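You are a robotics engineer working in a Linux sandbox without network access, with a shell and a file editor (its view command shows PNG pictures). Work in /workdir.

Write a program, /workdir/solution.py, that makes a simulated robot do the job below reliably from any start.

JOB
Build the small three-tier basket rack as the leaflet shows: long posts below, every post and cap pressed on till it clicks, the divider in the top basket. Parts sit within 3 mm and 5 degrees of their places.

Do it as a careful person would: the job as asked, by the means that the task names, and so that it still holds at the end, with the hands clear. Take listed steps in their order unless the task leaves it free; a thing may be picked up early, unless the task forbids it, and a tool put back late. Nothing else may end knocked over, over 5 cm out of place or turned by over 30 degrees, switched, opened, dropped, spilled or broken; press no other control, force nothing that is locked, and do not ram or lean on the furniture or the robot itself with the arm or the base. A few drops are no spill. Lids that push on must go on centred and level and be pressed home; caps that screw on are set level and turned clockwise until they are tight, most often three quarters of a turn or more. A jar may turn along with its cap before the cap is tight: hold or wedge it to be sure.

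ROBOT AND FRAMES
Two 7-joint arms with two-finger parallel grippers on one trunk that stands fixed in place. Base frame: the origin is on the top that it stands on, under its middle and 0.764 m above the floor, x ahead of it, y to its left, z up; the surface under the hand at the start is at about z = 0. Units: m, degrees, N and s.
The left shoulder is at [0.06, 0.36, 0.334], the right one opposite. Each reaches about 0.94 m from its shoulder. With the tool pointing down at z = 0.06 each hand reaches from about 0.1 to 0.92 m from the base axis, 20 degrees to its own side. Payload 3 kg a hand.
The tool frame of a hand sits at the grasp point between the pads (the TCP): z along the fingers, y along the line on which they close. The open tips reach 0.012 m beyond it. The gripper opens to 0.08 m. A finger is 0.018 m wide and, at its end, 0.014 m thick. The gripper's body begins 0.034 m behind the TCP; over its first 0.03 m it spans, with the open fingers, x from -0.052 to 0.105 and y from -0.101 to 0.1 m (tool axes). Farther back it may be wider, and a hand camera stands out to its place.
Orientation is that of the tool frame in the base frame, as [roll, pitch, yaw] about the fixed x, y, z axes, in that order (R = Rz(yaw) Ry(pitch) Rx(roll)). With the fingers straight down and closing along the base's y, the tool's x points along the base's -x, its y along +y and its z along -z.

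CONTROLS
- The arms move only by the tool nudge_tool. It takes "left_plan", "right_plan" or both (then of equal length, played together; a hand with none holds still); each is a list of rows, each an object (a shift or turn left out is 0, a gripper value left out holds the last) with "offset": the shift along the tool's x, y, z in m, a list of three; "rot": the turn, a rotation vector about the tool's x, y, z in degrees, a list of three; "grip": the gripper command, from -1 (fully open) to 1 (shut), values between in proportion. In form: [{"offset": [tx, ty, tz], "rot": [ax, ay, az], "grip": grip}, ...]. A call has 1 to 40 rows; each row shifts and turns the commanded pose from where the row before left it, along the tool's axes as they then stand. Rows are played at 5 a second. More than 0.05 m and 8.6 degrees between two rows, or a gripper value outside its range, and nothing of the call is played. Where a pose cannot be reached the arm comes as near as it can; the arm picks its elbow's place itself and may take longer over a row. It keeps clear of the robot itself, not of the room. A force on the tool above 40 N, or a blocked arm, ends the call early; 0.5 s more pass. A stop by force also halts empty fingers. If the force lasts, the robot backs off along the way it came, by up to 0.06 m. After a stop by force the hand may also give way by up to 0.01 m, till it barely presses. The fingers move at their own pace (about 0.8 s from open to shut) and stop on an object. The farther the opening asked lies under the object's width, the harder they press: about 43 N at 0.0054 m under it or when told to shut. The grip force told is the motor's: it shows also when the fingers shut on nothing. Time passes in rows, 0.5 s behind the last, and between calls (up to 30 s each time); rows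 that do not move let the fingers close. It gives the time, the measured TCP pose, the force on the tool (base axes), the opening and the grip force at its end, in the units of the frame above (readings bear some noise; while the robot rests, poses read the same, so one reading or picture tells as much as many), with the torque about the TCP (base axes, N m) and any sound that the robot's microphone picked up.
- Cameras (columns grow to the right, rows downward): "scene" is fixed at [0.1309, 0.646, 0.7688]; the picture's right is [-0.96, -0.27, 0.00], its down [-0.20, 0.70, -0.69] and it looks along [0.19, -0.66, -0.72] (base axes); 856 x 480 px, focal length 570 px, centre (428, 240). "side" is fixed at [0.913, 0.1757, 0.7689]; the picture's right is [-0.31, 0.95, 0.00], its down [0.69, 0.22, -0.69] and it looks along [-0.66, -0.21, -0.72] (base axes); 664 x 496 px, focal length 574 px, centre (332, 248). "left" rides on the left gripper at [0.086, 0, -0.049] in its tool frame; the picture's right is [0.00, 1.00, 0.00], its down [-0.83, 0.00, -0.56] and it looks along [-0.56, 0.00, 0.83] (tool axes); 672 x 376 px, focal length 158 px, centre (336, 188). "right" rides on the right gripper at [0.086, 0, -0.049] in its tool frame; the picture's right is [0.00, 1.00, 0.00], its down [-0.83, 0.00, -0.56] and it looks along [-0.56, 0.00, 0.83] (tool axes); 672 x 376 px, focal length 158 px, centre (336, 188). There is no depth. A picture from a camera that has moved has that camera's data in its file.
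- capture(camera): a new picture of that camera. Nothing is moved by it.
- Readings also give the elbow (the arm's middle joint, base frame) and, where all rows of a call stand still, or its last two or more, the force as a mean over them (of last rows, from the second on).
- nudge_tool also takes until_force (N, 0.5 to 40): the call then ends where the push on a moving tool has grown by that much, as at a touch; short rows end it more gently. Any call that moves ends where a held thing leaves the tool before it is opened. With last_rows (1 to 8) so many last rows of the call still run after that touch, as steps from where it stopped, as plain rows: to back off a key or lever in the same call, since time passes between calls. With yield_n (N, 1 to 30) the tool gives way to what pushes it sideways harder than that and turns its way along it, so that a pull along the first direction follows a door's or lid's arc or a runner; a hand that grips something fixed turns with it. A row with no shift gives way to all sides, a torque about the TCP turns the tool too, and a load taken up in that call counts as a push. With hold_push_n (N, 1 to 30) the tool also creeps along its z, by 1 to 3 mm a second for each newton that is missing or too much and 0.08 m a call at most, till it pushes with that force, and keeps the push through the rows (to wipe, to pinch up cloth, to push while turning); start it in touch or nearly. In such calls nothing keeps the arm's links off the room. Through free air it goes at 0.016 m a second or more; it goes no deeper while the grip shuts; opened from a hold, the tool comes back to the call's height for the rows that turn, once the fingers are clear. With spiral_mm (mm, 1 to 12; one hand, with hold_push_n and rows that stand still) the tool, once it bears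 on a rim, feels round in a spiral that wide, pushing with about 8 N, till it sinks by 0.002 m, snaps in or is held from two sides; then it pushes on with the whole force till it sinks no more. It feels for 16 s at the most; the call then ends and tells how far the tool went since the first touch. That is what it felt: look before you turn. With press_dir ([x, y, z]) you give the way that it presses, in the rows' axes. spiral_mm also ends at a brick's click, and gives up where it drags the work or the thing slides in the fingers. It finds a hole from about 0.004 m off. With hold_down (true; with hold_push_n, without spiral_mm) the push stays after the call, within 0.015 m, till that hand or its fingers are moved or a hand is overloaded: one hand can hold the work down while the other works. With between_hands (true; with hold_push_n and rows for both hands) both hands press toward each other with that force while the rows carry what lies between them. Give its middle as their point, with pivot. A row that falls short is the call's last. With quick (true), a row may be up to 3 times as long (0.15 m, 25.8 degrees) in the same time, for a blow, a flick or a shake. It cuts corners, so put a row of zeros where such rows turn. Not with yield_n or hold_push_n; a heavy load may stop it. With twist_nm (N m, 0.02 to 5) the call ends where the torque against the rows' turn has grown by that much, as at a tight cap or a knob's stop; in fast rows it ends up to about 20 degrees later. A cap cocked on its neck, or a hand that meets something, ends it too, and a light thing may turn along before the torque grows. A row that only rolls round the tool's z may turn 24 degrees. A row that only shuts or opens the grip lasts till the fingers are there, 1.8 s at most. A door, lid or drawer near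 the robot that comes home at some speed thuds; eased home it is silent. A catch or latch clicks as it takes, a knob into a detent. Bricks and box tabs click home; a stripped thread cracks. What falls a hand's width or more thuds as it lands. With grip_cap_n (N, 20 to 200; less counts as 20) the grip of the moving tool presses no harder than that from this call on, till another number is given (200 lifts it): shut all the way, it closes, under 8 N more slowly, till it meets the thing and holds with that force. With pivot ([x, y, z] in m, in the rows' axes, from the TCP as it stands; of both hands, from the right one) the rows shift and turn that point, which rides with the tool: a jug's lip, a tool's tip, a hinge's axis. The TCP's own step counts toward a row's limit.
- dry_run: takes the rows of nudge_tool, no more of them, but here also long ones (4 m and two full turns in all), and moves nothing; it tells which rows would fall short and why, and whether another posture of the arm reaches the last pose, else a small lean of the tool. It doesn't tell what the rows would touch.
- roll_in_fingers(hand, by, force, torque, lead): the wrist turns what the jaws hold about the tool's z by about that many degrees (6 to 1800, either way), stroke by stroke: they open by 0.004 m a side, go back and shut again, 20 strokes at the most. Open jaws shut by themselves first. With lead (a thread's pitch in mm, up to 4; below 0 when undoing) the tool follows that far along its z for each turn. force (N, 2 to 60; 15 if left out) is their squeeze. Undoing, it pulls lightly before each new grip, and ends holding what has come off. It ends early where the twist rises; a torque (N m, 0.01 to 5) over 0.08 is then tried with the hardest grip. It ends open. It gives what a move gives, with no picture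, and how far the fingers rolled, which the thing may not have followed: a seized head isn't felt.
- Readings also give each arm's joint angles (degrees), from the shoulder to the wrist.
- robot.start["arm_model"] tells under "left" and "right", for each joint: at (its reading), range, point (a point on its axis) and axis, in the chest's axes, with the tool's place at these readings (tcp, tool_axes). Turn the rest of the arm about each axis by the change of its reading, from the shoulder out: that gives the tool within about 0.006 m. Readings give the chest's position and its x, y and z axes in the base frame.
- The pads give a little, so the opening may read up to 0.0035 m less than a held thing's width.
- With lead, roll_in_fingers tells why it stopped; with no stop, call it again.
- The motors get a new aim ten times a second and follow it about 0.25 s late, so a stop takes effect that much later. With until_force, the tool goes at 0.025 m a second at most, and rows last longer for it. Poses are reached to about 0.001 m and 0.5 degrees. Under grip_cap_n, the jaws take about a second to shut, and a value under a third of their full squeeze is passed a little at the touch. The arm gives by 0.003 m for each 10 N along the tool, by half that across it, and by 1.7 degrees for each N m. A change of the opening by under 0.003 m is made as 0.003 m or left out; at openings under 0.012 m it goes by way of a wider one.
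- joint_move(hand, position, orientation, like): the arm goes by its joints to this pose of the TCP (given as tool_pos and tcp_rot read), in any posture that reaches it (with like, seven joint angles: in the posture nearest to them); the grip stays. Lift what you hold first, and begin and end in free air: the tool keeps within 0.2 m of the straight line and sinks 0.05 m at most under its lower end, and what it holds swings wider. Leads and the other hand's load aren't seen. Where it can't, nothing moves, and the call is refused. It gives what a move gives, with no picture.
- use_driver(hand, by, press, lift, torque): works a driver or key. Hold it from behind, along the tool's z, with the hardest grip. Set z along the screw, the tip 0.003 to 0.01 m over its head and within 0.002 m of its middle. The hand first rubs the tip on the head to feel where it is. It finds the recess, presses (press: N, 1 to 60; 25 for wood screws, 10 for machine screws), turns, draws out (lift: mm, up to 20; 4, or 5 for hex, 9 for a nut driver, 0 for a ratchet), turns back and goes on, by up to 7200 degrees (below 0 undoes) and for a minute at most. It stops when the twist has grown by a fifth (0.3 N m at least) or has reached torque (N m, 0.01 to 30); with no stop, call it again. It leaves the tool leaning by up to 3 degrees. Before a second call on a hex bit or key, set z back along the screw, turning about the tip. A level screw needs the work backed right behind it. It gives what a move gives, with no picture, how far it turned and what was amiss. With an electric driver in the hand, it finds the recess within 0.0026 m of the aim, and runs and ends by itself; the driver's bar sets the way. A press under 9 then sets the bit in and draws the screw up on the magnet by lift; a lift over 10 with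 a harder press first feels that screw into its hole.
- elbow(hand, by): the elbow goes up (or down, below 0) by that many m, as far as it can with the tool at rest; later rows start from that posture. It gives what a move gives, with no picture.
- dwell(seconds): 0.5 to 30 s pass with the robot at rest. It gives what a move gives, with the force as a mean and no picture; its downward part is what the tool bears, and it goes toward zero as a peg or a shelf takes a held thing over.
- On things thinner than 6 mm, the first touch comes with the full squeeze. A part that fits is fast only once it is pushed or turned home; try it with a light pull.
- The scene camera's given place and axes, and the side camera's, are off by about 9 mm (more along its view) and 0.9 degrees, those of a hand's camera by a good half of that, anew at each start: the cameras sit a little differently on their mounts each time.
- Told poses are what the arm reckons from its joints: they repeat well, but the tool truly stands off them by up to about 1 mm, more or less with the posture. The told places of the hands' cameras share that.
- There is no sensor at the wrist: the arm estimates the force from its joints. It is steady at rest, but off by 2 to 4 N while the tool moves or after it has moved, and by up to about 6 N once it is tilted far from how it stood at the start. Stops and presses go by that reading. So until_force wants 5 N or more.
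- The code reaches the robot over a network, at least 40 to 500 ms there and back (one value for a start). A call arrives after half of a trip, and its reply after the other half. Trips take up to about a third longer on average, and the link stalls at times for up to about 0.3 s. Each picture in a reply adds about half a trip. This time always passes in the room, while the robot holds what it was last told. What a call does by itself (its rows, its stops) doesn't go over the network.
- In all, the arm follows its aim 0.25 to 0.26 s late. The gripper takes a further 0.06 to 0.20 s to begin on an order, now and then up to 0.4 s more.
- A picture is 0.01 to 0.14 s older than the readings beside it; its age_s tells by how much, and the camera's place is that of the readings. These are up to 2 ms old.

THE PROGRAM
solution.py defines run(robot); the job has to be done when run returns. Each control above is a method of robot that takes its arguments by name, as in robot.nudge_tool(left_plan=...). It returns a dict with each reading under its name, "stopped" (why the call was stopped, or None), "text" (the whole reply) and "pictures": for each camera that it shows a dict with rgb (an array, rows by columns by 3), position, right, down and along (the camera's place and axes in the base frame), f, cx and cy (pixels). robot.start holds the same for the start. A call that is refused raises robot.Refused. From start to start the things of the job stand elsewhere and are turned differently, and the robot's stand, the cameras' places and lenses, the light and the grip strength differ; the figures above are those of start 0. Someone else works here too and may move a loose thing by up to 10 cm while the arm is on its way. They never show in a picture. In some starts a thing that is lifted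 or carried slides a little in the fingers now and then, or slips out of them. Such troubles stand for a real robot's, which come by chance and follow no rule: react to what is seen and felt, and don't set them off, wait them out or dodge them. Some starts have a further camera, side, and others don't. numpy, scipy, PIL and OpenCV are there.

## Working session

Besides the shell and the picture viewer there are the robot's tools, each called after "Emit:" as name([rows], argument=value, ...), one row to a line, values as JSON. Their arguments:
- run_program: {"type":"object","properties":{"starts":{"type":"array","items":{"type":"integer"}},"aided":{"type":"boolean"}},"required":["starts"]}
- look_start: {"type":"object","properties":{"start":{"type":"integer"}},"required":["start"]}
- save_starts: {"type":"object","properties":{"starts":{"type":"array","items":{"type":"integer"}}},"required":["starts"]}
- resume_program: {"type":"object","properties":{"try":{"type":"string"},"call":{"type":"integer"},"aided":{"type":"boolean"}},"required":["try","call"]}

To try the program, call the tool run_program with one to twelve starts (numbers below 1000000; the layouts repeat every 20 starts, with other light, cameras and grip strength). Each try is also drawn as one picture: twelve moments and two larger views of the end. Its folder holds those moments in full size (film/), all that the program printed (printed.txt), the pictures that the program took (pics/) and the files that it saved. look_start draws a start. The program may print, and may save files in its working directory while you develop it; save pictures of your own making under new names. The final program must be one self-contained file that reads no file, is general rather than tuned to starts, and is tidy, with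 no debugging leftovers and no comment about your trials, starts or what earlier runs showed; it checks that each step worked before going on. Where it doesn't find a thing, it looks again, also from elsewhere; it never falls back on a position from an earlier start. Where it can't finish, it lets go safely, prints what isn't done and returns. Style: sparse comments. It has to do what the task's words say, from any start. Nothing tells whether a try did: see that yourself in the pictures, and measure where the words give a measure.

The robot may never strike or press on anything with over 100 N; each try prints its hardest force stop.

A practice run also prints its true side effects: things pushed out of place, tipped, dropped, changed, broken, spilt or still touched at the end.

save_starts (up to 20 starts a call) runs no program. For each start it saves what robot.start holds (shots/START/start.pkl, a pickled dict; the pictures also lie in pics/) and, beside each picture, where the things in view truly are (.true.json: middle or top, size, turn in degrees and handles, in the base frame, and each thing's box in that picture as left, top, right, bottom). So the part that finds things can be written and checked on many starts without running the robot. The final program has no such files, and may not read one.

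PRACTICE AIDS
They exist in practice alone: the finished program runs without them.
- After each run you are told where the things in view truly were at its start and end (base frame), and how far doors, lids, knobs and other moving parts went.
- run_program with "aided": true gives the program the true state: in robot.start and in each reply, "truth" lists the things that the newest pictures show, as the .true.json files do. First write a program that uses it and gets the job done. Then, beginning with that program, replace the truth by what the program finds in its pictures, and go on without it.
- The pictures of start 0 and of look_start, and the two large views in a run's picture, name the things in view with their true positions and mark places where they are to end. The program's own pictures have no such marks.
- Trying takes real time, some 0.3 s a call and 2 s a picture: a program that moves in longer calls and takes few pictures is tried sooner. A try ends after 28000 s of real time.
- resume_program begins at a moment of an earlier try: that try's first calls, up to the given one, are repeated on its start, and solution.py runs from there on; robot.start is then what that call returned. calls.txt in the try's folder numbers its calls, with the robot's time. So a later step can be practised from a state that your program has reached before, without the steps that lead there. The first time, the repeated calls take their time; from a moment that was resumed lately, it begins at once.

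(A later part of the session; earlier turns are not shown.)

```bash
cd /workdir && cat src/e_plan.py
```

```text
OPENING = {'long post': 0.032, 'short post': 0.032, 'cap': 0.027, 'basket': 0.038, 'footed basket': 0.038, 'divider': 0.016}
PITCHES = (-25, -12, 0, 15, 30, 45)
EASY, TIGHT, LYING = 2.3, 3.0, 3.0
OVER_LOOSE = 0.125

Grasp = namedtuple('Grasp', 'T opening drawback')
Move = namedtuple('Move', 'cost grasp arm part spot', defaults=[None])


def places():
    """The leaflet's steps: each kind with its places, as seen from the footed basket."""
    steps, z = [], 0.0
    for post in ('long post', 'short post'):
        steps.append((post, [pose((*c, z)) for c in CORNERS]))
        z += LENGTH[post] - SPIGOT + BOSS
        steps.append(('basket', [pose((0, 0, z))]))
    steps.append(('cap', [pose((*c, z)) for c in CORNERS]))
    return steps + [('divider', [pose((0, 0, z - BASKET_HEIGHT + FLOOR), turn('z', 90))])]


def spins(kind):
    """The turns about its own axis that leave a part as it was."""
    return [pose(rotation=turn('z', yaw)) for yaw in range(0, 360, 10 if kind in ROUND else 180)]


def grasps(part, light=False):
    """Tool poses in the part's axes, each with its drawback. Light ones serve only to put it elsewhere."""
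    if part.fallen:
        return fallen_grasps(part, light)
    kind, pitches = part.kind, (0, -10, 10, -20, 20, -30, 30, -45, 45, -60, 60)
    if part.shape.pink:
        # The pads take a wall under the rim's lip; the middle of the long walls bears the divider's guides.
        walls = [(0, -0.025, 0.061), (0, 0.025, 0.061), (90, 0, 0.0933)]
        found = [(pose(rotation=turn('z', side)) @ pose((x, y, 0), turn('x', -WALL_SLOPE))
                  @ pose(UP * -(0.0163 + abs(pitch) / 6000), pointing(yaw, pitch)), abs(pitch) / 10 + side / 200)
                 for (side, x, y), yaw, pitch in product(walls, (0, 180), (0, 15, -8))]
    elif kind == 'divider':
        found = [(pose((x, 0, 0.052 - abs(x) / 2.5), pointing(0, pitch)), abs(x) * 30 + abs(pitch) / 30)
                 for x in (0, -0.03, 0.03) for pitch in range(-40, 41, 5)]
    elif kind == 'cap':
        ways = product((0.0025, 0.006, 0.009), pitches[:7], (0, -12, 12)) if light else product([0.0025], pitches, [0])
        found = [(pose((0, 0, tips + overreach(pitch)), pointing(0, pitch, roll)),
                  abs(pitch) / 20 + abs(roll) / 8 + (tips - 0.0025) * 100) for tips, pitch, roll in ways]
    else:
        found = [(pose((0, 0, LENGTH[kind] - 0.028), pointing(0, pitch)), abs(pitch) / 20) for pitch in pitches]
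    return [Grasp(T, OPENING[kind], drawback) for T, drawback in found]


def stations(part):
    """Points on the axis of a post's or cap's thick part."""
    heights = (0.010, 0.015) if part.kind == 'cap' else np.linspace(0.01, LENGTH[part.kind] - SPIGOT - 0.003, 4)
    return apply(part.T, np.outer(heights, UP))


def fallen_grasps(part, light):
    """Grasps from above on a post or cap that lies; the best let it be stood up, or passed to the other hand."""
    radius, ahead = RADIUS[part.kind], np.degrees(np.arctan2(part.T[1, 2], part.T[0, 2]))
    skews = range(0, 180, 15) if part.kind == 'cap' else (0, -20, 20, -40, 40, -55, 55)
    depths, found = [(0.0015, 0), (radius - 0.0025, 0), (radius - 0.0025, -9), (radius - 0.0025, 9)], []
    for station, (tips, roll), skew, side, pitch in product(stations(part), depths, skews, (0, 180), PITCHES):
        z = max(station[2] - radius, part.span[0]) + tips + overreach(pitch)
        T = inverse(part.T) @ pose((*station[:2], z), pointing(ahead + skew + side, pitch, roll))
        skin, held = apply(inverse(T), part.shape.skin), held_as(part.kind, T)
        tilt, square = lean(rest(part.kind, held)), abs(T[2, 1]) < (0.3 if part.kind == 'cap' else 0.65)
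        stands, passes = square and tilt < 45, square and top_is_free(part.kind, held)
        sets = square and held[2, 2] < 0.3 and apply(held, TIPS)[:, 2].min() > 0.0012
        if (light or sets or stands or passes) and gap_to_boxes(skin, HAND) > 0.002:
            half = abs(skin[abs(skin[:, 0]) < 0.011, 1]).max()
            drawback = abs(T[2, 1]) + (tips - 0.0015) * 100 + abs(roll) / 30
            if stands:
                drawback += tilt / 50
            elif passes:
                drawback += 0.7 + 0.7 * (held[2, 0] > 0 and held[2, 2] < 0.15)
            else:
                drawback += LYING + tilt / 50 + 0.6 * held[2, 2] + 5 * held[2, 3] + 0.4 * (held[2, 0] < 0) + (not sets)
            found.append(Grasp(T, np.ceil(half / 0.002 + 2.2) * 0.004, drawback))
    return found


def top_is_free(kind, grasp):
    """Whether a post so held leaves room for the other hand."""
    return 'post' in kind and grasp[2, 3] < LENGTH[kind] - 0.066 and grasp[2, 2] > (-0.05 if grasp[2, 0] > 0 else -0.27)


def touches(part, offset):
    """Ways to set the shut fingertips flat on a post or cap."""
    crests = [(*(p + offset)[:2], part.span[1] + 0.012) for p in stations(part)]
    return [Grasp(inverse(part.T) @ pose(crest, pointing(yaw)), 0.0, 20 * np.linalg.norm((crest - part.middle)[:2]))
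            for crest, yaw in product(crests, range(0, 360, 15))]


def overreach(pitch):
    """How far the fingers of a leaning tool reach below its middle."""
    return 0.012 * np.cos(np.radians(pitch)) + 0.009 * abs(np.sin(np.radians(pitch)))


def rest(kind, grasp):
    """How a part so held is turned when it is put down: as nearly upright as the hand allows, or else lying."""
    if kind not in ROUND:
        return np.eye(4)
    # A cap that is let go a little tilted rights itself, and it can rest on any part of its dome.
    tilts = np.array([0, 10, 20, 30, *range(90, 181, 10)] if kind == 'cap' else [0, 90])
    axis = grasp[:3, 0 if abs(grasp[2, 1]) > 0.75 else 1] * (1, 1, 0)
    turns = Rotation.from_rotvec(np.outer(np.c_[tilts, -tilts], unit(axis)), degrees=True).as_matrix()
    ups = turns[:, 2].T
    tips, hand, own = ((points @ ups).min(0) for points in (apply(grasp, TIPS), apply(grasp, HAND_CORNERS), SHAPES[kind].vertices))
    room = np.minimum.reduce([tips - own - 0.001, hand - own - 0.004, -0.4 - grasp[:3, 2] @ ups])
    return pose(rotation=turns[np.minimum(room, 0).argmax()])


def settled(part, T):
    """The part as it will rest when it is let go at that pose."""
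    return Part(part.kind, pose((*T[:2, 3], BOARD_Z)) if part.kind in ROUND and lean(T) < 45 else T)


def centred(kind, hold, grasp):
    """Where the shutting jaws bring a part that lies so in the tool's axes."""
    if kind in ROUND:
        axis = hold[:3, 2]
        touched = hold[:3, 3] - axis * (axis @ (hold[:3, 3] - UP * 0.004))
        swing = Rotation.align_vectors([axis * ((0, 1, 0) if kind == 'cap' and abs(axis[1]) > 0.75 else (1, 0, 1))], [axis])[0]
    else:
        touched, swing = (hold @ grasp)[:3, 3], Rotation.align_vectors([(0, 1, 0)], [(hold @ grasp)[:3, 1]])[0]
    return pose(touched * (1, 0, 1), swing.as_matrix()) @ pose(-touched) @ hold


def held_as(kind, grasp):
    return inverse(centred(kind, inverse(grasp), grasp))


def gap_to_boxes(points, boxes):
    low, high = np.array(boxes).transpose(1, 0, 2)[:, :, None]
    outside = np.maximum(np.maximum(low - points, points - high), 0)
    return np.sqrt((outside ** 2).sum(2).min(initial=1.0))


def pinch(gap, least, ample):
    """0 with ample room, 1 with the least that will do, inf with less."""
    return np.where(gap < least, np.inf, np.clip((ample - gap) / (ample - least), 0, 1) ** 2)


def column(y):
    """Points round an arm's foot and shoulder, as far out as the other hand has to stay."""
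    foot = lathe([(0.09, z) for z in np.arange(0.01, 0.24, 0.02)], sides=40)
    shoulder = np.array(lathe([(0.1, z) for z in np.arange(0.25, 0.46, 0.02)], sides=48)) * (1, 1.4, 1)
    return np.vstack([foot, shoulder]) + (0.06, y, 0)


COLUMNS = np.vstack([column(0.36), column(-0.36)])


class Room:
    """What an arm has to keep clear of: the parts, the board, what stands round it, and poses that have failed."""

    def __init__(self, board, parts, more=(), shunned=()):
        self.board, self.shunned = board, shunned
        points = np.vstack([apply(p.T, p.shape.skin) for p in parts] + [board.top[:1], *more])
        self.tree, self.points = cKDTree(points), np.vstack([points, COLUMNS[COLUMNS[:, 0] > 0.06]])

    def roofs(self, part):
        """What share of the part meets something if it is lifted straight up."""
        lifted = apply(part.T, part.shape.skin) + np.arange(0.016, 0.2, 0.004)[:, None, None] * UP
        return (self.tree.query(lifted, distance_upper_bound=0.003)[0] < 0.003).any(0).mean()

    def wrist_gap(self, balls):
        gaps = self.tree.query(balls, distance_upper_bound=0.12)[0]
        return np.minimum(gaps, self.board.headroom(balls)[1]).min(1) - 0.054

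    def arm_strain(self, arm, poses, spare=0.0, seed=None):
        q, joints, axes, room = arm.solve(poses, seed)
        gap = self.wrist_gap(arm.balls(joints, axes)) - 2 * spare
        # A wrist close over the shoulder, or an upper arm twisted far, has the arm swing wildly.
        wrist = joints[:, 4]
        stance = pinch(np.linalg.norm((wrist - joints[:, 0])[:, :2], axis=1), 0.09, 0.14) + pinch(-abs(q[:, 2]), -75, -40)
        # The robot keeps the wrist well away from its trunk and its other shoulder.
        stance += pinch(wrist[:, 0] + np.maximum(arm.side * wrist[:, 1] - 0.08, 0), 0.17, 0.21)
        return pinch(room, 4, 30) + 2 * pinch(gap, 0.008, 0.045) + stance + ((q[:, 6] - arm.range[6].mean()) / 250) ** 2

    def hand_strain(self, poses, opening, load=None, spare=0.0):
        pieces = [(finger_boxes(opening), 0.001, 0.012), (HAND, 0.003, 0.02)] + ([([load], 0.0, 0.01)] if load else [])
        cost = np.zeros(len(poses))
        for boxes, least, ample in pieces:
            corners = np.vstack([box(*b) for b in boxes]) @ poses[:, :3, :3].transpose(0, 2, 1) + poses[:, None, :3, 3]
            height, around = self.board.headroom(corners)
            cost += pinch(height.min(1) - spare, least, 2 * least + 1e-4) + pinch(around.min(1) - spare, least, ample)
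        for i in np.flatnonzero(np.isfinite(cost)):
            local = apply(inverse(poses[i]), self.points)
            for boxes, least, ample in pieces:
                low, high = np.min(boxes, (0, 1)) - ample - spare, np.max(boxes, (0, 1)) + ample + spare
                near = local[((local > low) & (local < high)).all(1)]
                cost[i] += pinch(gap_to_boxes(near, boxes) - spare, least, ample)
        return cost

    def strain(self, arm, poses, opening, load=None, spare=0.0):
        """How tight each tool pose is, for room and for reach; inf where it will not do."""
        poses = np.asarray(poses)
        cost = self.hand_strain(poses, opening, load, spare)
        open_ = np.isfinite(cost)
        if open_.any():
            cost[open_] += self.arm_strain(arm, poses[open_], spare)
        return cost

    def easiest(self, arm, poses, opening, extra=0.0, spare=0.0):
        """The easiest of the poses that the tool can come straight down to: (strain, index)."""
        poses = np.asarray(poses)
        extra = np.zeros(len(poses)) + extra
        for T in self.shunned:
            near = np.linalg.norm(poses[:, :3, 3] - T[:3, 3], axis=1) < 0.02
            extra += 1.5 * (near & ((poses[:, :3, :3] * T[:3, :3]).sum((1, 2)) > 2.75))
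        cost, checked = self.strain(arm, poses, opening, spare=spare) + extra, set()
        while np.isfinite(cost.min()) and cost.argmin() not in checked:
            i = cost.argmin()
            shaft = [raised(poses[i], h) for h in np.arange(0, max(0.28 - poses[i][2, 3], 0.05), 0.02)]
            cost[i] = self.strain(arm, shaft, opening, spare=spare).max() + extra[i]
            checked.add(i)
        return cost.min(), cost.argmin()


class World:
    """What is known of the parts, and the moves that this allows."""

    def __init__(self, arms):
        self.arms, self.board = arms, None
        self.rack, self.loose, self.to_do, self.shunned, self.holders = [], [], places(), [], []

    @property
    def parts(self):
        return self.rack + self.loose

    def missing(self):
        return list((Counter(KIT) - Counter(p.kind for p in self.parts)).elements())

    def group(self, part):
        return self.rack if part in self.rack else [part]

    def note_holders(self):
        """The posts and the divider come on little holders, which stay on the board."""
        for part in self.loose:
            if 'post' in part.kind or part.kind == 'divider':
                skin = part.shape.skin
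                self.holders.append(apply(part.T, skin[skin[:, 2] < 0.004]) + UP * 0.006)

    def clearance(self):
        """The height above which nothing can be that has been moved or has fallen."""
        return max(p.span[1] for p in self.rack) + 0.1 if self.rack and 'basket' in self.missing() else OVER_LOOSE

    def room(self, without=None, steps=0, more=()):
        """The room as it is, or as it will be so many steps on."""
        built = [Part(kind, self.rack[0].T @ T) for kind, Ts in self.to_do[:steps] for T in Ts if kind != 'cap']
        kinds = [kind for kind, _ in self.to_do]
        gone = set(kinds[:steps]) - set(kinds[steps:])
        parts = [p for p in self.parts if p is not without and p.kind not in gone]
        return Room(self.board, built + parts, [*more, *self.holders], self.shunned)

    @staticmethod
    def take(room, arm, part, choices):
        """The easiest of these grasps, in any spin."""
        turns, moves = [np.eye(4)] if part.fallen else spins(part.kind), [Move(np.inf, None, arm, part)]
        for opening in sorted({g.opening for g in choices}):
            turned = [g._replace(T=spin @ g.T) for g in choices if g.opening == opening for spin in turns]
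            cost, i = room.easiest(arm, [part.T @ g.T for g in turned], opening, [g.drawback for g in turned])
            moves.append(Move(cost, turned[i], arm, part))
        return min(moves, key=lambda m: m.cost)

    def reach(self, room, part, choices):
        """The easiest of these grasps, for either arm."""
        return min((self.take(room, arm, part, choices) for arm in self.arms), key=lambda m: m.cost)

    def put(self, room, arm, kind, targets, grasp, spare=0.0):
        """The easiest way to bring a part so held to one of the targets: (strain, target's index, spin)."""
        choices = list(product(range(len(targets)), spins(kind)))
        poses = np.array([targets[k] @ spin @ grasp for k, spin in choices])
        # The camera sees most of the rack from outside it.
        outward = unit((poses[:, :3, 3] - self.rack[0].middle) * (1, 1, 0))
        lens = unit(poses[:, :3, :3] @ CAMERA[:3, 3] * (1, 1, 0))
        cost, i = room.easiest(arm, poses, OPENING[kind], 0.2 * (1 - (lens * outward).sum(1)), spare)
        return (cost, *choices[i])

    def mounting_move(self, parts, last_arm=None):
        """The easiest way to bring one of these parts to an open place of the present step."""
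        kind, slots = self.to_do[0]
        targets, moves = [self.rack[0].T @ T for T in slots], []
        for part in [p for p in parts if p.kind == kind]:
            room, choices = self.room(part), sorted(grasps(part), key=lambda g: g.drawback)
            for arm, choice in product(self.arms, choices):
                # What stands close to the rack only gets harder to reach, so it goes first.
                bias = 0.4 * (arm is not last_arm) + 8 * np.linalg.norm((part.middle - self.rack[0].middle)[:2])
                if bias + choice.drawback < min([m.cost for m in moves], default=np.inf):
                    move = self.take(room, arm, part, [choice])
                    if bias + move.cost < min([m.cost for m in moves], default=np.inf):
                        more = self.put(room, arm, kind, targets, held_as(kind, move.grasp.T))[0]
                        moves.append(move._replace(cost=bias + move.cost + more))
        return min((m for m in moves if np.isfinite(m.cost)), key=lambda m: m.cost, default=None)

    def touch(self, arm, part, more=()):
        """The easiest way to set shut fingertips on a post or cap of the rack: (strain, tool pose)."""
        top, leans = apply(part.T, (0, 0, LENGTH[part.kind])), (0, -10, 10, -20, 20)
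        poses = np.array([pose(top - 0.012 * R[:, 2], R) for R in
                          (pointing(*angles) for angles in product(range(0, 360, 20), leans, leans))])
        outward = unit((top - self.rack[0].middle) * (1, 1, 0))
        drawback = (np.arccos(np.minimum(-poses[:, 2, 2], 1)) / 0.3) ** 2 + 0.6 * (1 - poses[:, :3, 0] @ outward)
        cost, i = self.room(part, more=more).easiest(arm, poses, 0.0, drawback)
        return cost, poses[i]

    def touch_both(self, pair):
        """The easiest way to have a hand on each of two parts: (arm, part, tool pose) for each."""
        ways = []
        for (first, second), (one, other) in product((self.arms, self.arms[::-1]), (pair, pair[::-1])):
            if (one.middle[1] - other.middle[1]) * first.side > -0.03:
                cost, A = self.touch(first, one)
                more, B = self.touch(second, other, [first.skin(A)])
                ways.append((cost + more, [(first, one, A), (second, other, B)]))
        cost, way = min(ways, key=lambda w: w[0])
        return way if np.isfinite(cost) else None

    def horizon(self, kind):
        """In how many steps a part that is put down has to be taken again, and whether a light grasp will do then."""
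        steps = [k for k, _ in self.to_do].index(kind)
        # There is most free board for the caps, and the rack is still low, just before the short posts go on.
        return (steps - 2, True) if kind == 'cap' and steps > 2 else (steps, False)

    def strays(self):
        """The loose posts and caps that lie, or are in a basket."""
        return [part for part in self.loose if part.kind in ROUND
                and (part.fallen or any(p.covers(part.middle) for p in self.parts))]

    def rescuing_move(self, part):
        """The most direct way to get a post or cap to stand in the open, or onto the rack."""
        room = self.room(part)
        if not room.roofs(part):
            moves = self.takes(room, part, [g for g in grasps(part) if g.drawback < LYING])
            move = self.with_spot(moves) or self.mounting_move([part])
            if move or moves:
                return move
            moves = self.takes(room, part, grasps(part, light=True))
            if moves:
                return self.with_spot(moves)
        return self.shifting_move(part) or self.rolling_move(room, part)

    def takes(self, room, part, choices):
        """The easiest of these grasps for each arm and each sense of its lean."""
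        moves = [self.take(room, arm, part, [g for g in choices if (g.T[2, 0] > 0) == sense])
                 for arm, sense in product(self.arms, (True, False))]
        return sorted((m for m in moves if np.isfinite(m.cost)), key=lambda m: m.cost)

    def with_spot(self, moves):
        """The first of the moves for which there is a place to put the part."""
        for move in moves:
            part, grasp = move.part, move.grasp.T
            spot = part.T if top_is_free(part.kind, held_as(part.kind, grasp)) else self.free_spot(move.arm, part, grasp)[1]
            if spot is not None:
                return move._replace(spot=spot)
        return None

    def meeting(self, giver, post, grasp):
        """The tool pose at which a post so held is best offered to the other hand."""
        low, best = self.clearance() + 0.06, (np.inf, None)
        spots = product((0.33, 0.40), (0, 0.08 * giver.side), np.arange(low, 0.42, 0.05))
        tools = np.array([pose(spot, pointing(*angles)) for spot in spots
                          for angles in product(range(0, 360, 15), range(-90, 91, 15))])
        tools = tools[(tools @ inverse(grasp))[:, 2, 2] > 0.69]
        costs = self.room(post).strain(giver, tools, 0.04, spare=0.015)
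        costs += 1 + tools[:, 2, 2] + tools[:, 1, 2] * giver.side + tools[:, 2, 3]
        for i in np.argsort(costs)[:20]:
            if costs[i] < best[0]:
                more = self.taking_over(giver, tools[i], post, tools[i] @ inverse(grasp)).cost
                best = min(best, (costs[i] + more, tools[i]), key=lambda b: b[0])
        if best[1] is None:
            raise Trouble('the hands cannot meet')
        return best[1]

    def taking_over(self, giver, tool, post, T):
        """The other hand's easiest grasp on a post that is offered at that pose."""
        taker = self.arms[giver is self.arms[0]]
        choices = [g._replace(T=spin @ g.T) for g in grasps(Part(post.kind, np.eye(4)))[:7] for spin in spins(post.kind)]
        choices = [g for g in choices if abs((T @ g.T)[2, 1]) < 0.1]
        poses = np.array([T @ g.T for g in choices])
        cost, i = self.room(post, more=[giver.skin(tool)]).easiest(
            taker, poses, choices[0].opening, 1 + poses[:, 2, 2] + [g.drawback for g in choices], 0.004)
        return Move(cost, choices[i], taker, post)

    def slides(self, group):
        """The shifts by which a basket, with all that is on it, can slide along the board."""
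        others = Room(self.board, [p for p in self.parts if p not in group], self.holders)
        skin, found = np.vstack([apply(p.T, p.shape.skin) for p in group]), []
        foot = apply(group[0].T, octagon(0.0857, 0.0537, 0.027, 0))

        def gaps(shift):
            return np.array([others.tree.query(skin + shift, distance_upper_bound=0.02)[0].min(),
                             self.board.margin(foot + shift).min(), self.board.headroom(skin + shift)[1].min()])

        least = np.minimum(gaps(0.0) - 0.0005, (0.005, 0.0, 0.015))
        for way in [turn('z', yaw)[:, 0] for yaw in range(0, 360, 20)]:
            for n in range(1, 19):
                if (gaps(way * 0.005 * n) < least).any():
                    break
                found += [way * 0.005 * n] * (n % 3 == 0 and n > 3)
        return found

    def shifting_move(self, part):
        """A move that slides a loose basket or the rack away, to let a hand get at the part."""
        choices, ways = grasps(part, light=True), []

        def cost(without, moved=()):
            room = Room(self.board, [p for p in self.parts if p not in without and p is not part] + list(moved), self.holders)
            return self.reach(room, part, choices).cost + 10 * np.sqrt(room.roofs(part))

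        enough = cost([]) - 1
        for group in [[p] for p in self.loose if p.shape.pink and p is not part] + [self.rack]:
            if cost(group) < enough and not any(p.contains(q.middle) for p in group for q in self.loose if q is not p):
                away = unit(group[0].middle - part.middle)
                for shift in sorted(self.slides(group), key=lambda s: 0.4 * np.linalg.norm(s) - min(s @ away, 0.05))[:10]:
                    after = cost(group, [Part(p.kind, shifted(p.T, shift)) for p in group])
                    if after < enough:
                        ways.append((after + 20 * np.linalg.norm(shift), [p for p in group if p.shape.pink][-1], shift))
        for _, basket, shift in sorted(ways, key=lambda w: w[0]):
            group = self.group(basket)
            moved = [Part(p.kind, shifted(p.T, shift)) for p in group if p is not basket]
            after = Room(self.board, [p for p in self.parts if p not in group] + moved, self.holders)
            choices = [g._replace(T=spin @ g.T) for g in grasps(basket) for spin in spins(basket.kind)]
            move = self.sliding_move(self.room(basket), after, basket, choices, shift)
            if move:
                return move
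        return None

    def rolling_move(self, room, part):
        """A move that rolls a post or cap under the fingertips, towards the middle of what it lies on."""
        way = next((p.middle for p in self.parts if p.contains(part.middle)), self.board.T[:3, 3]) - part.middle
        axis = unit(part.T[:3, 2] * (1, 1, 0)) * (80 < lean(part.T) < 100)
        shift = 0.024 * unit((way - axis * (axis @ way)) * (1, 1, 0))
        return self.sliding_move(room, room, part, touches(part, -shift / 4), shift)

    def sliding_move(self, room, after, part, choices, shift):
        """The easiest of these holds that has room both before and after the shift."""
        poses, opening, moves = np.array([part.T @ g.T for g in choices]), choices[0].opening, []
        for arm in self.arms:
            extra = after.strain(arm, pose(shift) @ poses, opening) + [g.drawback for g in choices]
            cost, i = room.easiest(arm, poses, opening, extra)
            moves.append(Move(cost, choices[i], arm, part, shifted(part.T, shift)))
        return min((m for m in moves if np.isfinite(m.cost)), key=lambda m: m.cost, default=None)

    def clearing_move(self):
        """A move that takes a cap away from where the growing rack would shut it in."""
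        ways, last = [], len(self.to_do) - 2
        for cap in [p for p in self.loose if p.kind == 'cap' and not p.fallen and last > 0 and p.cleared_at != last]:
            steps, light = self.horizon('cap')
            in_the_end = self.reach(self.room(cap, last), cap, grasps(cap)).cost
            if in_the_end > EASY:
                move = self.reach(self.room(cap), cap, grasps(cap, light=True))
                later = self.reach(self.room(cap, steps), cap, grasps(cap, light)).cost if light else in_the_end
                if np.isfinite(move.cost) and (not light or later > max(move.cost + 0.7, TIGHT)):
                    ways.append((move, later))
        for move, later in sorted(ways, key=lambda w: w[0].cost):
            more, spot = self.free_spot(move.arm, move.part, move.grasp.T)
            move.part.cleared_at = last
            if more + 0.3 < later:
                return move._replace(spot=spot)
        return None

    def free_spot(self, arm, part, grasp):
        """Where on the board a part can be put now and be taken again when its turn comes: (strain, pose)."""
        held, best = held_as(part.kind, grasp), (np.inf, None)
        turned = rest(part.kind, held)
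        steps, light = self.horizon(part.kind) if lean(turned) < 45 else (0, False)
        now, later = self.room(part), self.room(part, steps)
        choices = grasps(settled(part, turned), light or lean(turned) > 95)
        easiest = min(g.drawback for g in choices)
        choices = [g for g in choices if g.drawback < easiest + 1.2]
        cells = GRID[::10, ::10].reshape(-1, 3) + UP * BOARD_Z
        free = (self.board.margin(cells) > 0.018) & (cKDTree(now.points[:, :2]).query(cells[:, :2])[0] > 0.026)
        cells = cells[free & ~np.any([p.covers(cells) for p in self.parts if p is not part], axis=0)]
        away = np.minimum(np.linalg.norm(cells - self.rack[0].middle, axis=1), 0.27)
        inside = np.minimum(self.board.margin(cells), 0.045)
        for rank, cell in enumerate(cells[np.argsort(np.linalg.norm(cells - part.middle, axis=1) - 6 * (away + inside))]):
            spots = self.fitting(now, part, cell, turned[:3, :3])
            cost, i = now.easiest(arm, [T @ held for T in spots], OPENING[part.kind]) if spots else (np.inf, 0)
            if cost < best[0]:
                again = self.reach(later, settled(part, spots[i]), choices).cost - easiest
                cost = max(cost, again + 2 * (again > EASY and not light))
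                best = min(best, (cost, spots[i]), key=lambda b: b[0])
            if best[0] < 1.3 + rank / 80:
                break
        return best

    def fitting(self, room, part, cell, turned):
        """The poses over that spot of the board at which the part, so turned, stays clear of everything."""
        turned = turn('z', -np.degrees(np.arctan2(turned[1, 2], turned[0, 2]))) @ turned
        corners = part.shape.vertices @ turned.T
        half, middle = np.ptp(corners, axis=0) / 2, (corners.min(0) + corners.max(0)) / 2
        near = room.points[np.linalg.norm((room.points - cell)[:, :2], axis=1) < np.linalg.norm(half) + 0.02]
        frames = [pose(cell, turn('z', yaw)) for yaw in range(0, 360, 10)]
        return [F @ pose(UP * half[2] - middle, turned) for F in frames
                if self.board.margin(apply(F, box(-half, half))).min() > 0.004
                and gap_to_boxes(apply(inverse(F), near) * (1, 1, 0), [(-half, half)]) > 0.012]

    def attach(self, part, place):
        """Counts a part to the rack."""
        slots = self.to_do[0][1]
        slots.pop(np.argmin([apart(part.kind, place, T) for T in slots]))
        part.T = self.rack[0].T @ place
        self.loose.remove(part)
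        self.rack.append(part)

    def detach(self, part):
        self.to_do[0][1].append(inverse(self.rack[0].T) @ part.T)
        self.rack.remove(part)
```

```bash
cd /workdir && cat src/f_job.py | head -330
```

```text
GRIPPED = {'long post': 0.0148, 'short post': 0.0148, 'cap': 0.0177, 'basket': 0.003, 'footed basket': 0.003,
           'divider': 0.003}
ENTRY = {'long post': PEG, 'short post': SPIGOT - BOSS, 'cap': SPIGOT - BOSS, 'basket': SPIGOT, 'divider': 0.030}
SEARCH = [(0, 0), (0, 0), (1.2, 0), (-1.2, 0), (0, 1.0), (0, -1.0), (2.4, 0), (-2.4, 0)]
SEATED = {'long post': 0.005, 'short post': 0.005, 'cap': 0.005, 'basket': 0.0025, 'divider': 0.003}
ATTEMPTS, SIDE_MOVES = 10, 12


class Job:
    def __init__(self, robot):
        self.link = Link(robot)
        self.world = World([Arm(self.link, 'left'), Arm(self.link, 'right')])
        self.arm = self.helper = self.held = self.hold = self.grasped = self.spot = self.trying = None
        self.tours, self.side_moves, self.errand = 0, Counter(), False

    # Getting about

    def park(self, arm):
        rest = pose((0.40, 0.62 * arm.side, 0.5), pointing(30 * arm.side))
        way = self.route(arm, rest, arm.opening) if self.world.board else None
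        arm.move(way[0] if way else raised(arm.aim, max(0.36 - arm.aim[2, 3], 0.001)))
        for goal in way[1:-2] if way else ():
            arm.cross(goal)
        arm.cross(rest)
        # With the shoulder square, the other hand can come closest to it.
        arm.take_posture(arm.solve([rest], arm.joints + arm.joints[0] * np.array([-1, 0, 1, 0, 0, 0, 0]))[0][0])

    def use(self, arm):
        """Makes this the working arm, with the other one out of the way."""
        for other in (self.helper, self.arm):
            if other not in (arm, None):
                self.park(other)
        self.arm, self.helper = arm, None

    def load(self):
        """The box round the held part, in the tool's axes."""
        if self.held:
            corners = apply(self.hold, self.held.shape.vertices)
            return corners.min(0), corners.max(0)
        return None

    def route(self, arm, goal, opening):
        """Up, across and down to the goal, by the lowest way that has room; None if there is none."""
        start, load = arm.aim, self.load() if arm is self.arm else None
        room = self.world.room(self.held, more=[a.skin(a.T) for a in (self.arm, self.helper) if a not in (arm, None)])
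        under = np.vstack([box(*b) for b in HAND + finger_boxes(opening) + [load] if b])
        step = difference(goal, start)
        if np.linalg.norm(step[:2]) < 0.012 and np.linalg.norm(step[3:]) < 0.15:
            return [goal]
        lowest = self.world.clearance() - min((under @ T[2, :3]).min() for T in (start, goal))
        middle = (start[:3, 3] + goal[:3, 3]) / 2
        # Near the arms' columns there may be no room to turn, so ways round by the open middle are tried too.
        detours = [[]] + [[pose((x, y, 0), T[:3, :3])] for x, y in ((0.38, middle[1]), (0.38, 0)) for T in (goal, start)]
        levels = np.arange(min(max(min(start[2, 3], goal[2, 3]), lowest), 0.55), 0.56, 0.025)

        def lifted(T):
            poses = [raised(T, max(z - T[2, 3], 0)) for z in levels]
            highest = np.flatnonzero(arm.solve(poses)[3] > 6).max(initial=0)
            return [poses[min(i, highest)] for i in range(len(poses))]

        for stops in (list(stops) for detour in detours for stops in zip(*map(lifted, (start, *detour, goal)))):
            path = [T for A, B in zip(stops, stops[1:]) for T in arm.between(A, B)]
            if np.isfinite(room.strain(arm, path[:-1] or path, opening, load, 0.012)).all():
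                return stops + [goal]
        return None

    def follow(self, way, opening=None):
        arm = self.arm
        for i, goal in enumerate(way):
            if 0 < i == len(way) - 1 and self.world.missing() and goal[2, 3] < arm.aim[2, 3] - 0.01:
                if not arm.descend(goal[2, 3]):
                    raise Trouble('the hand met something on its way down')
            elif len(way) == 1 or np.linalg.norm(difference(goal, arm.aim)) > 0.002:
                (arm.cross if 0 < i < len(way) - 1 else arm.move)(goal, opening=opening)

    def travel(self, goal, opening=None):
        way = self.route(self.arm, goal, self.arm.opening if opening is None else opening)
        if way is None:
            raise Trouble(f'no free way for the {self.arm.name} arm')
        self.follow(way, opening)

    # Looking

    def look(self):
        """A picture of the scene. What is in the hand is measured in it first, and then left out."""
        view, part = self.arm.look(), self.held
        if part:
            self.check_grip()
            part.T = view.tool @ self.grasped
            fit_held(view, part, self.world.parts)
            self.hold = inverse(view.tool) @ part.T
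            view.free *= view.uncovered(part.hulls, 4)
        return view

    def look_from(self, poses):
        """A picture from the first of the poses that has room; none if none has."""
        opening = self.arm.opening if self.held else 0.08
        strains = self.world.room(self.held).strain(self.arm, poses, opening, self.load(), 0.015)
        for goal, strain in zip(poses, strains):
            way = self.route(self.arm, goal, opening) if strain < 4 and goal[2, 3] > self.world.clearance() else None
            if way:
                self.follow(way, None if self.held else opening)
                return [self.look()]
        return []

    def look_down(self, spot, yaw, pitch=0):
        return self.look_from([pose((*spot[:2], z + 0.08 * bool(self.held)), pointing(yaw, pitch))
                               for z in (0.18, 0.22, 0.27, 0.32, 0.37)])

    def tour(self, arm):
        """Pictures of the board's middle and of the end that is far from this arm; each tour sees it anew."""
        self.use(arm)
        variant = (0, 1, -1)[self.tours // 2 % 3]
        self.tours += 1
        far, middle, near = apply(self.world.board.T, [(0.03 + 0.04 * variant, (0.03 * variant - 0.22) * arm.side, 0),
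                                                       (0.02 + 0.04 * variant, 0, 0), (-0.03, 0, 0)])
        yaws = (np.array([30, -90, -210]) + 30 * variant) * arm.side
        stops = [(far, yaw) for yaw in yaws] + [(middle, yaw) for yaw in yaws[::-1]] + [(middle, 0, 30), (near, 0, -15)]
        return [view for stop in stops for view in self.look_down(*stop)]

    def first_survey(self):
        """Finds the board and the baskets, and calibrates both hand cameras on them."""
        world, views = self.world, []
        for arm in world.arms:
            self.park(arm)
        self.use(world.arms[0])
        for y in (0.2, 0.0, -0.2):
            self.arm.cross(pose((0.38, y, 0.38), pointing(0, 25)), opening=0.08)
            views.append(self.arm.look())
        learn_wood(self.arm.camera, views)
        world.board = Board(views)
        for arm in world.arms:
            seen = self.tour(arm)
            learn_wood(arm.camera, seen)
            views += seen
        spots = [T for T in basket_spots(views, 0.057) if world.board.margin(T[:3, 3]) > -0.03]
        if len(spots) < 3:
            raise Trouble('not all baskets are in sight')
        baskets, cameras = [Part('basket', T) for T in spots[:3]], [arm.camera for arm in world.arms]
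        fit([Body([b], (10, 10, 4, 0.5, 0.5, 5)) for b in baskets], views, baskets, (12, 12, 8, 8, 5, 5, 3, 2), cameras)
        baskets.sort(key=lambda b: -b.T[2, 3])
        baskets = [standing(kind, b.T) for kind, b in zip(('footed basket', 'basket', 'basket'), baskets)]
        fit([resting(b) for b in baskets], views, baskets, (3, 2, 2), cameras)
        if min(share(baskets, [v for v in views if v.camera is c], baskets) for c in cameras) < 0.55:
            raise Trouble('the hand cameras do not agree about the baskets')
        for view in views:
            view.grade()
        world.board = Board(views)
        world.board.find_leaflet(views, unhidden(views, baskets))
        world.rack, world.loose = baskets[:1], baskets[1:]
        world.loose += find_standing(views, world.board, world.parts, world.missing())
        world.note_holders()
        self.find(views)

    def track_rack(self, views, reaches=(5, 3, 2, 2), tilt=0.25):
        """Measures the rack's place; tells how well it shows there."""
        rack = self.world.rack
        level = standing('footed basket', rack[0].T).T @ inverse(rack[0].T)
        for part in rack:
            part.T = level @ part.T
        fit([Body(rack, (4, 4, 0.5 + tilt, tilt, tilt, 2))], views, self.world.parts, reaches)
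        return share(rack, views, self.world.parts)

    def refind_rack(self, views):
        """Measures the rack, and looks whether it has been moved if it shows badly; False if it is nowhere."""
        world, rack = self.world, self.world.rack
        top = max((p for p in rack if p.shape.pink), key=lambda p: p.T[2, 3])
        best = self.track_rack(views), [p.T for p in rack]
        shape, was = [inverse(top.T) @ p.T for p in rack], rack[0].T
        for spot, spin in product(basket_spots(views, top.T[2, 3]) if best[0] < 0.6 else (), spins('basket')):
            if not any(p.covers(spot[:3, 3]) for p in world.loose if p is not self.held):
                for part, T in zip(rack, shape):
                    part.T = spot @ spin @ T
                sure, moved = self.track_rack(views, reaches=(8, 5, 3, 2)), difference(rack[0].T, was)
                sure -= 0.3 * np.linalg.norm(moved[:2]) + 0.01 * abs(moved[5])
                if sure > max(best[0], 0.4):
                    best = sure, [p.T for p in rack]
        for part, T in zip(rack, best[1]):
            part.T = T
        return best[0] > 0.35

    def update(self, views):
        """Measures the known parts anew and forgets those that are gone; False if the rack does not show."""
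        world = self.world
        for part in [p for p in world.loose if p is not self.held]:
            close, part.cleared_at = nearest(views, part.middle, 8), None
            fit([resting(part)], close, world.parts, (4, 2, 2))
            if absent([part], close, world.parts, 0.4):
                world.loose.remove(part)
        if not self.refind_rack(views):
            return False
        for part in [p for p in world.rack if p.kind == world.to_do[0][0] and p.kind in ROUND and not p.clicked]:
            if absent([part], nearest(views, part.middle, 8), world.parts):
                world.detach(part)
        return True

    def find(self, views):
        """Finds the missing parts, and counts to the rack any that sits in an open place."""
        world, known = self.world, len(self.world.loose)
        world.loose += find_standing(views, world.board, world.parts, world.missing())
        world.loose += find_fallen(views, world.board, world.parts, world.missing())
        for part in world.loose[known:]:
            self.sight(part, views)
            self.adopt(part)

    def sight(self, part, views):
        """Settles how a part lies, from these pictures and the earlier ones of it."""
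        part.sightings = nearest(part.sightings + views, part.middle, 6)
        if part.kind == 'cap':
            right_way_up(part, part.sightings, self.world.parts)
        bed(part, part.sightings, self.world.parts)

    def adopt(self, part):
        kind, slots = self.world.to_do[0]
        for place in [T @ spin for T in slots for spin in spins(kind)] if part.kind == kind else ():
            if apart(kind, self.world.rack[0].T @ place, part.T) < SEATED[kind]:
                self.world.attach(part, place)
                return True
        return False

    def look_round(self):
        """Pictures from three sides of the spot under the hand."""
        board = self.world.board.T
        here = apply(board, np.clip(apply(inverse(board), self.arm.T[:3, 3]), (-0.03, -0.25, 0), (0.05, 0.25, 0)))
        return [view for yaw in (30, -90, -210) for view in self.look_down(here, yaw * self.arm.side)]

    def survey(self, unsure=None):
        """Looks round from where the hand is, and all over if something is missing."""
        world = self.world
        if not world.rack:
            return self.first_survey()
        views = self.look_round()
        if unsure:
            world.loose.remove(unsure)
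        rack_shows = self.update(views)
        if rack_shows and world.missing():
            self.find(views)
        if (not rack_shows or world.missing()) and not self.held:
            views += [view for arm in sorted(world.arms, key=lambda a: a is not self.arm) for view in self.tour(arm)]
            self.update(views)
            self.find(views)
            if not self.update(views):
                raise Trouble('the rack is not to be found')

    # Taking and setting

    def approach(self, move):
        """Brings the fingers over a part and measures it from there."""
        arm, part, world = move.arm, move.part, self.world
        self.use(arm)
        for _ in range(3):
            goal, was = part.T @ move.grasp.T, part.T
            self.trying = goal
            self.travel(raised(goal, part.span[1] + 0.026 - goal[2, 3]), move.grasp.opening)
            view = arm.look()
            fit([resting(*world.group(part))], [view], world.parts, (6, 4, 2, 2))
            if absent(world.group(part), [view], world.parts):
                raise Trouble(f'the {part.kind} is no longer where it was')
            if part.kind == 'cap' and (part.fallen or part.sightings):
                self.recheck(part, view)
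            if apart(part.kind, part.T, was) < 0.005:
                break
        arm.take_posture(arm.solve([arm.T])[0][0])

    def recheck(self, cap, view):
        """Makes sure from close by that a cap has its foot where it seemed to."""
        twin = Part('cap', cap.T)
        right_way_up(twin, [view] + cap.sightings[:3], [p for p in self.world.parts if p is not cap])
        if twin.T[:3, 2] @ cap.T[:3, 2] < 0.8:
            cap.T, self.trying = twin.T, None
            self.sight(cap, [view])
            raise Trouble('the cap lies otherwise than it seemed')

    def seize(self, move):
        """Lowers the fingers round a part and shuts them; returns its pose in the tool's axes."""
        arm, part, goal = move.arm, move.part, move.part.T @ move.grasp.T
        arm.settle(raised(goal, arm.T[2, 3] - goal[2, 3] - 0.008), 0.0008)
        if not arm.descend(goal[2, 3] + arm.aim[2, 3] - arm.T[2, 3]):
            raise Trouble(f'the fingers met something at the {part.kind}')
        arm.settle(goal, 0.0008)
        arm.grip(0)
        excess = arm.opening - GRIPPED[part.kind]
        if not -min(0.003, GRIPPED[part.kind] / 2) < excess < (0.01 if self.errand and part.fallen else 0.002):
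            arm.grip(move.grasp.opening)
            raise Trouble(f'the fingers did not shut on the {part.kind} as they should')
        return centred(part.kind, inverse(arm.T) @ part.T, move.grasp.T)

    def take(self, move):
        part, fallen = move.part, move.part.fallen
        self.approach(move)
        self.hold = self.grasped = self.seize(move)
        self.held, self.spot, part.sightings = part, move.spot if self.errand else part.T, []
        move.arm.rise(0.03)
        self.check_grip()
        if fallen:
            self.look()

    def hand_over(self):
        """Passes a post that is held low to the other hand, which takes its top."""
        giver, post, world = self.arm, self.held, self.world
        self.trying = world.meeting(giver, post, inverse(self.hold))
        self.travel(self.trying)
        self.look()
        move = world.taking_over(giver, giver.T, post, post.T)
        if not np.isfinite(move.cost):
            raise Trouble('the other hand cannot get at the post')
        taker, above = move.arm, raised(post.T @ move.grasp.T, 0.06)
        self.arm, self.helper, self.held = taker, giver, None
        try:
            self.travel(above, move.grasp.opening)
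            self.hold = self.grasped = self.seize(move)
        except Trouble:
            self.arm, self.helper = giver, taker
            taker.rise(max(above[2, 3] - taker.aim[2, 3], 0.001))
            raise
        finally:
            self.held = post
        self.spot = pose((*self.spot[:2, 3], BOARD_Z))
        giver.grip(0.04)
        giver.line(giver.aim @ pose(UP * -0.08), step=0.02)
        self.use(taker)
        self.check_grip()

    def gripped(self):
        return self.arm.opening > GRIPPED[self.held.kind] / 2

    def check_grip(self):
        if not self.gripped():
            raise Trouble(f'the {self.held.kind} has left the fingers')
```

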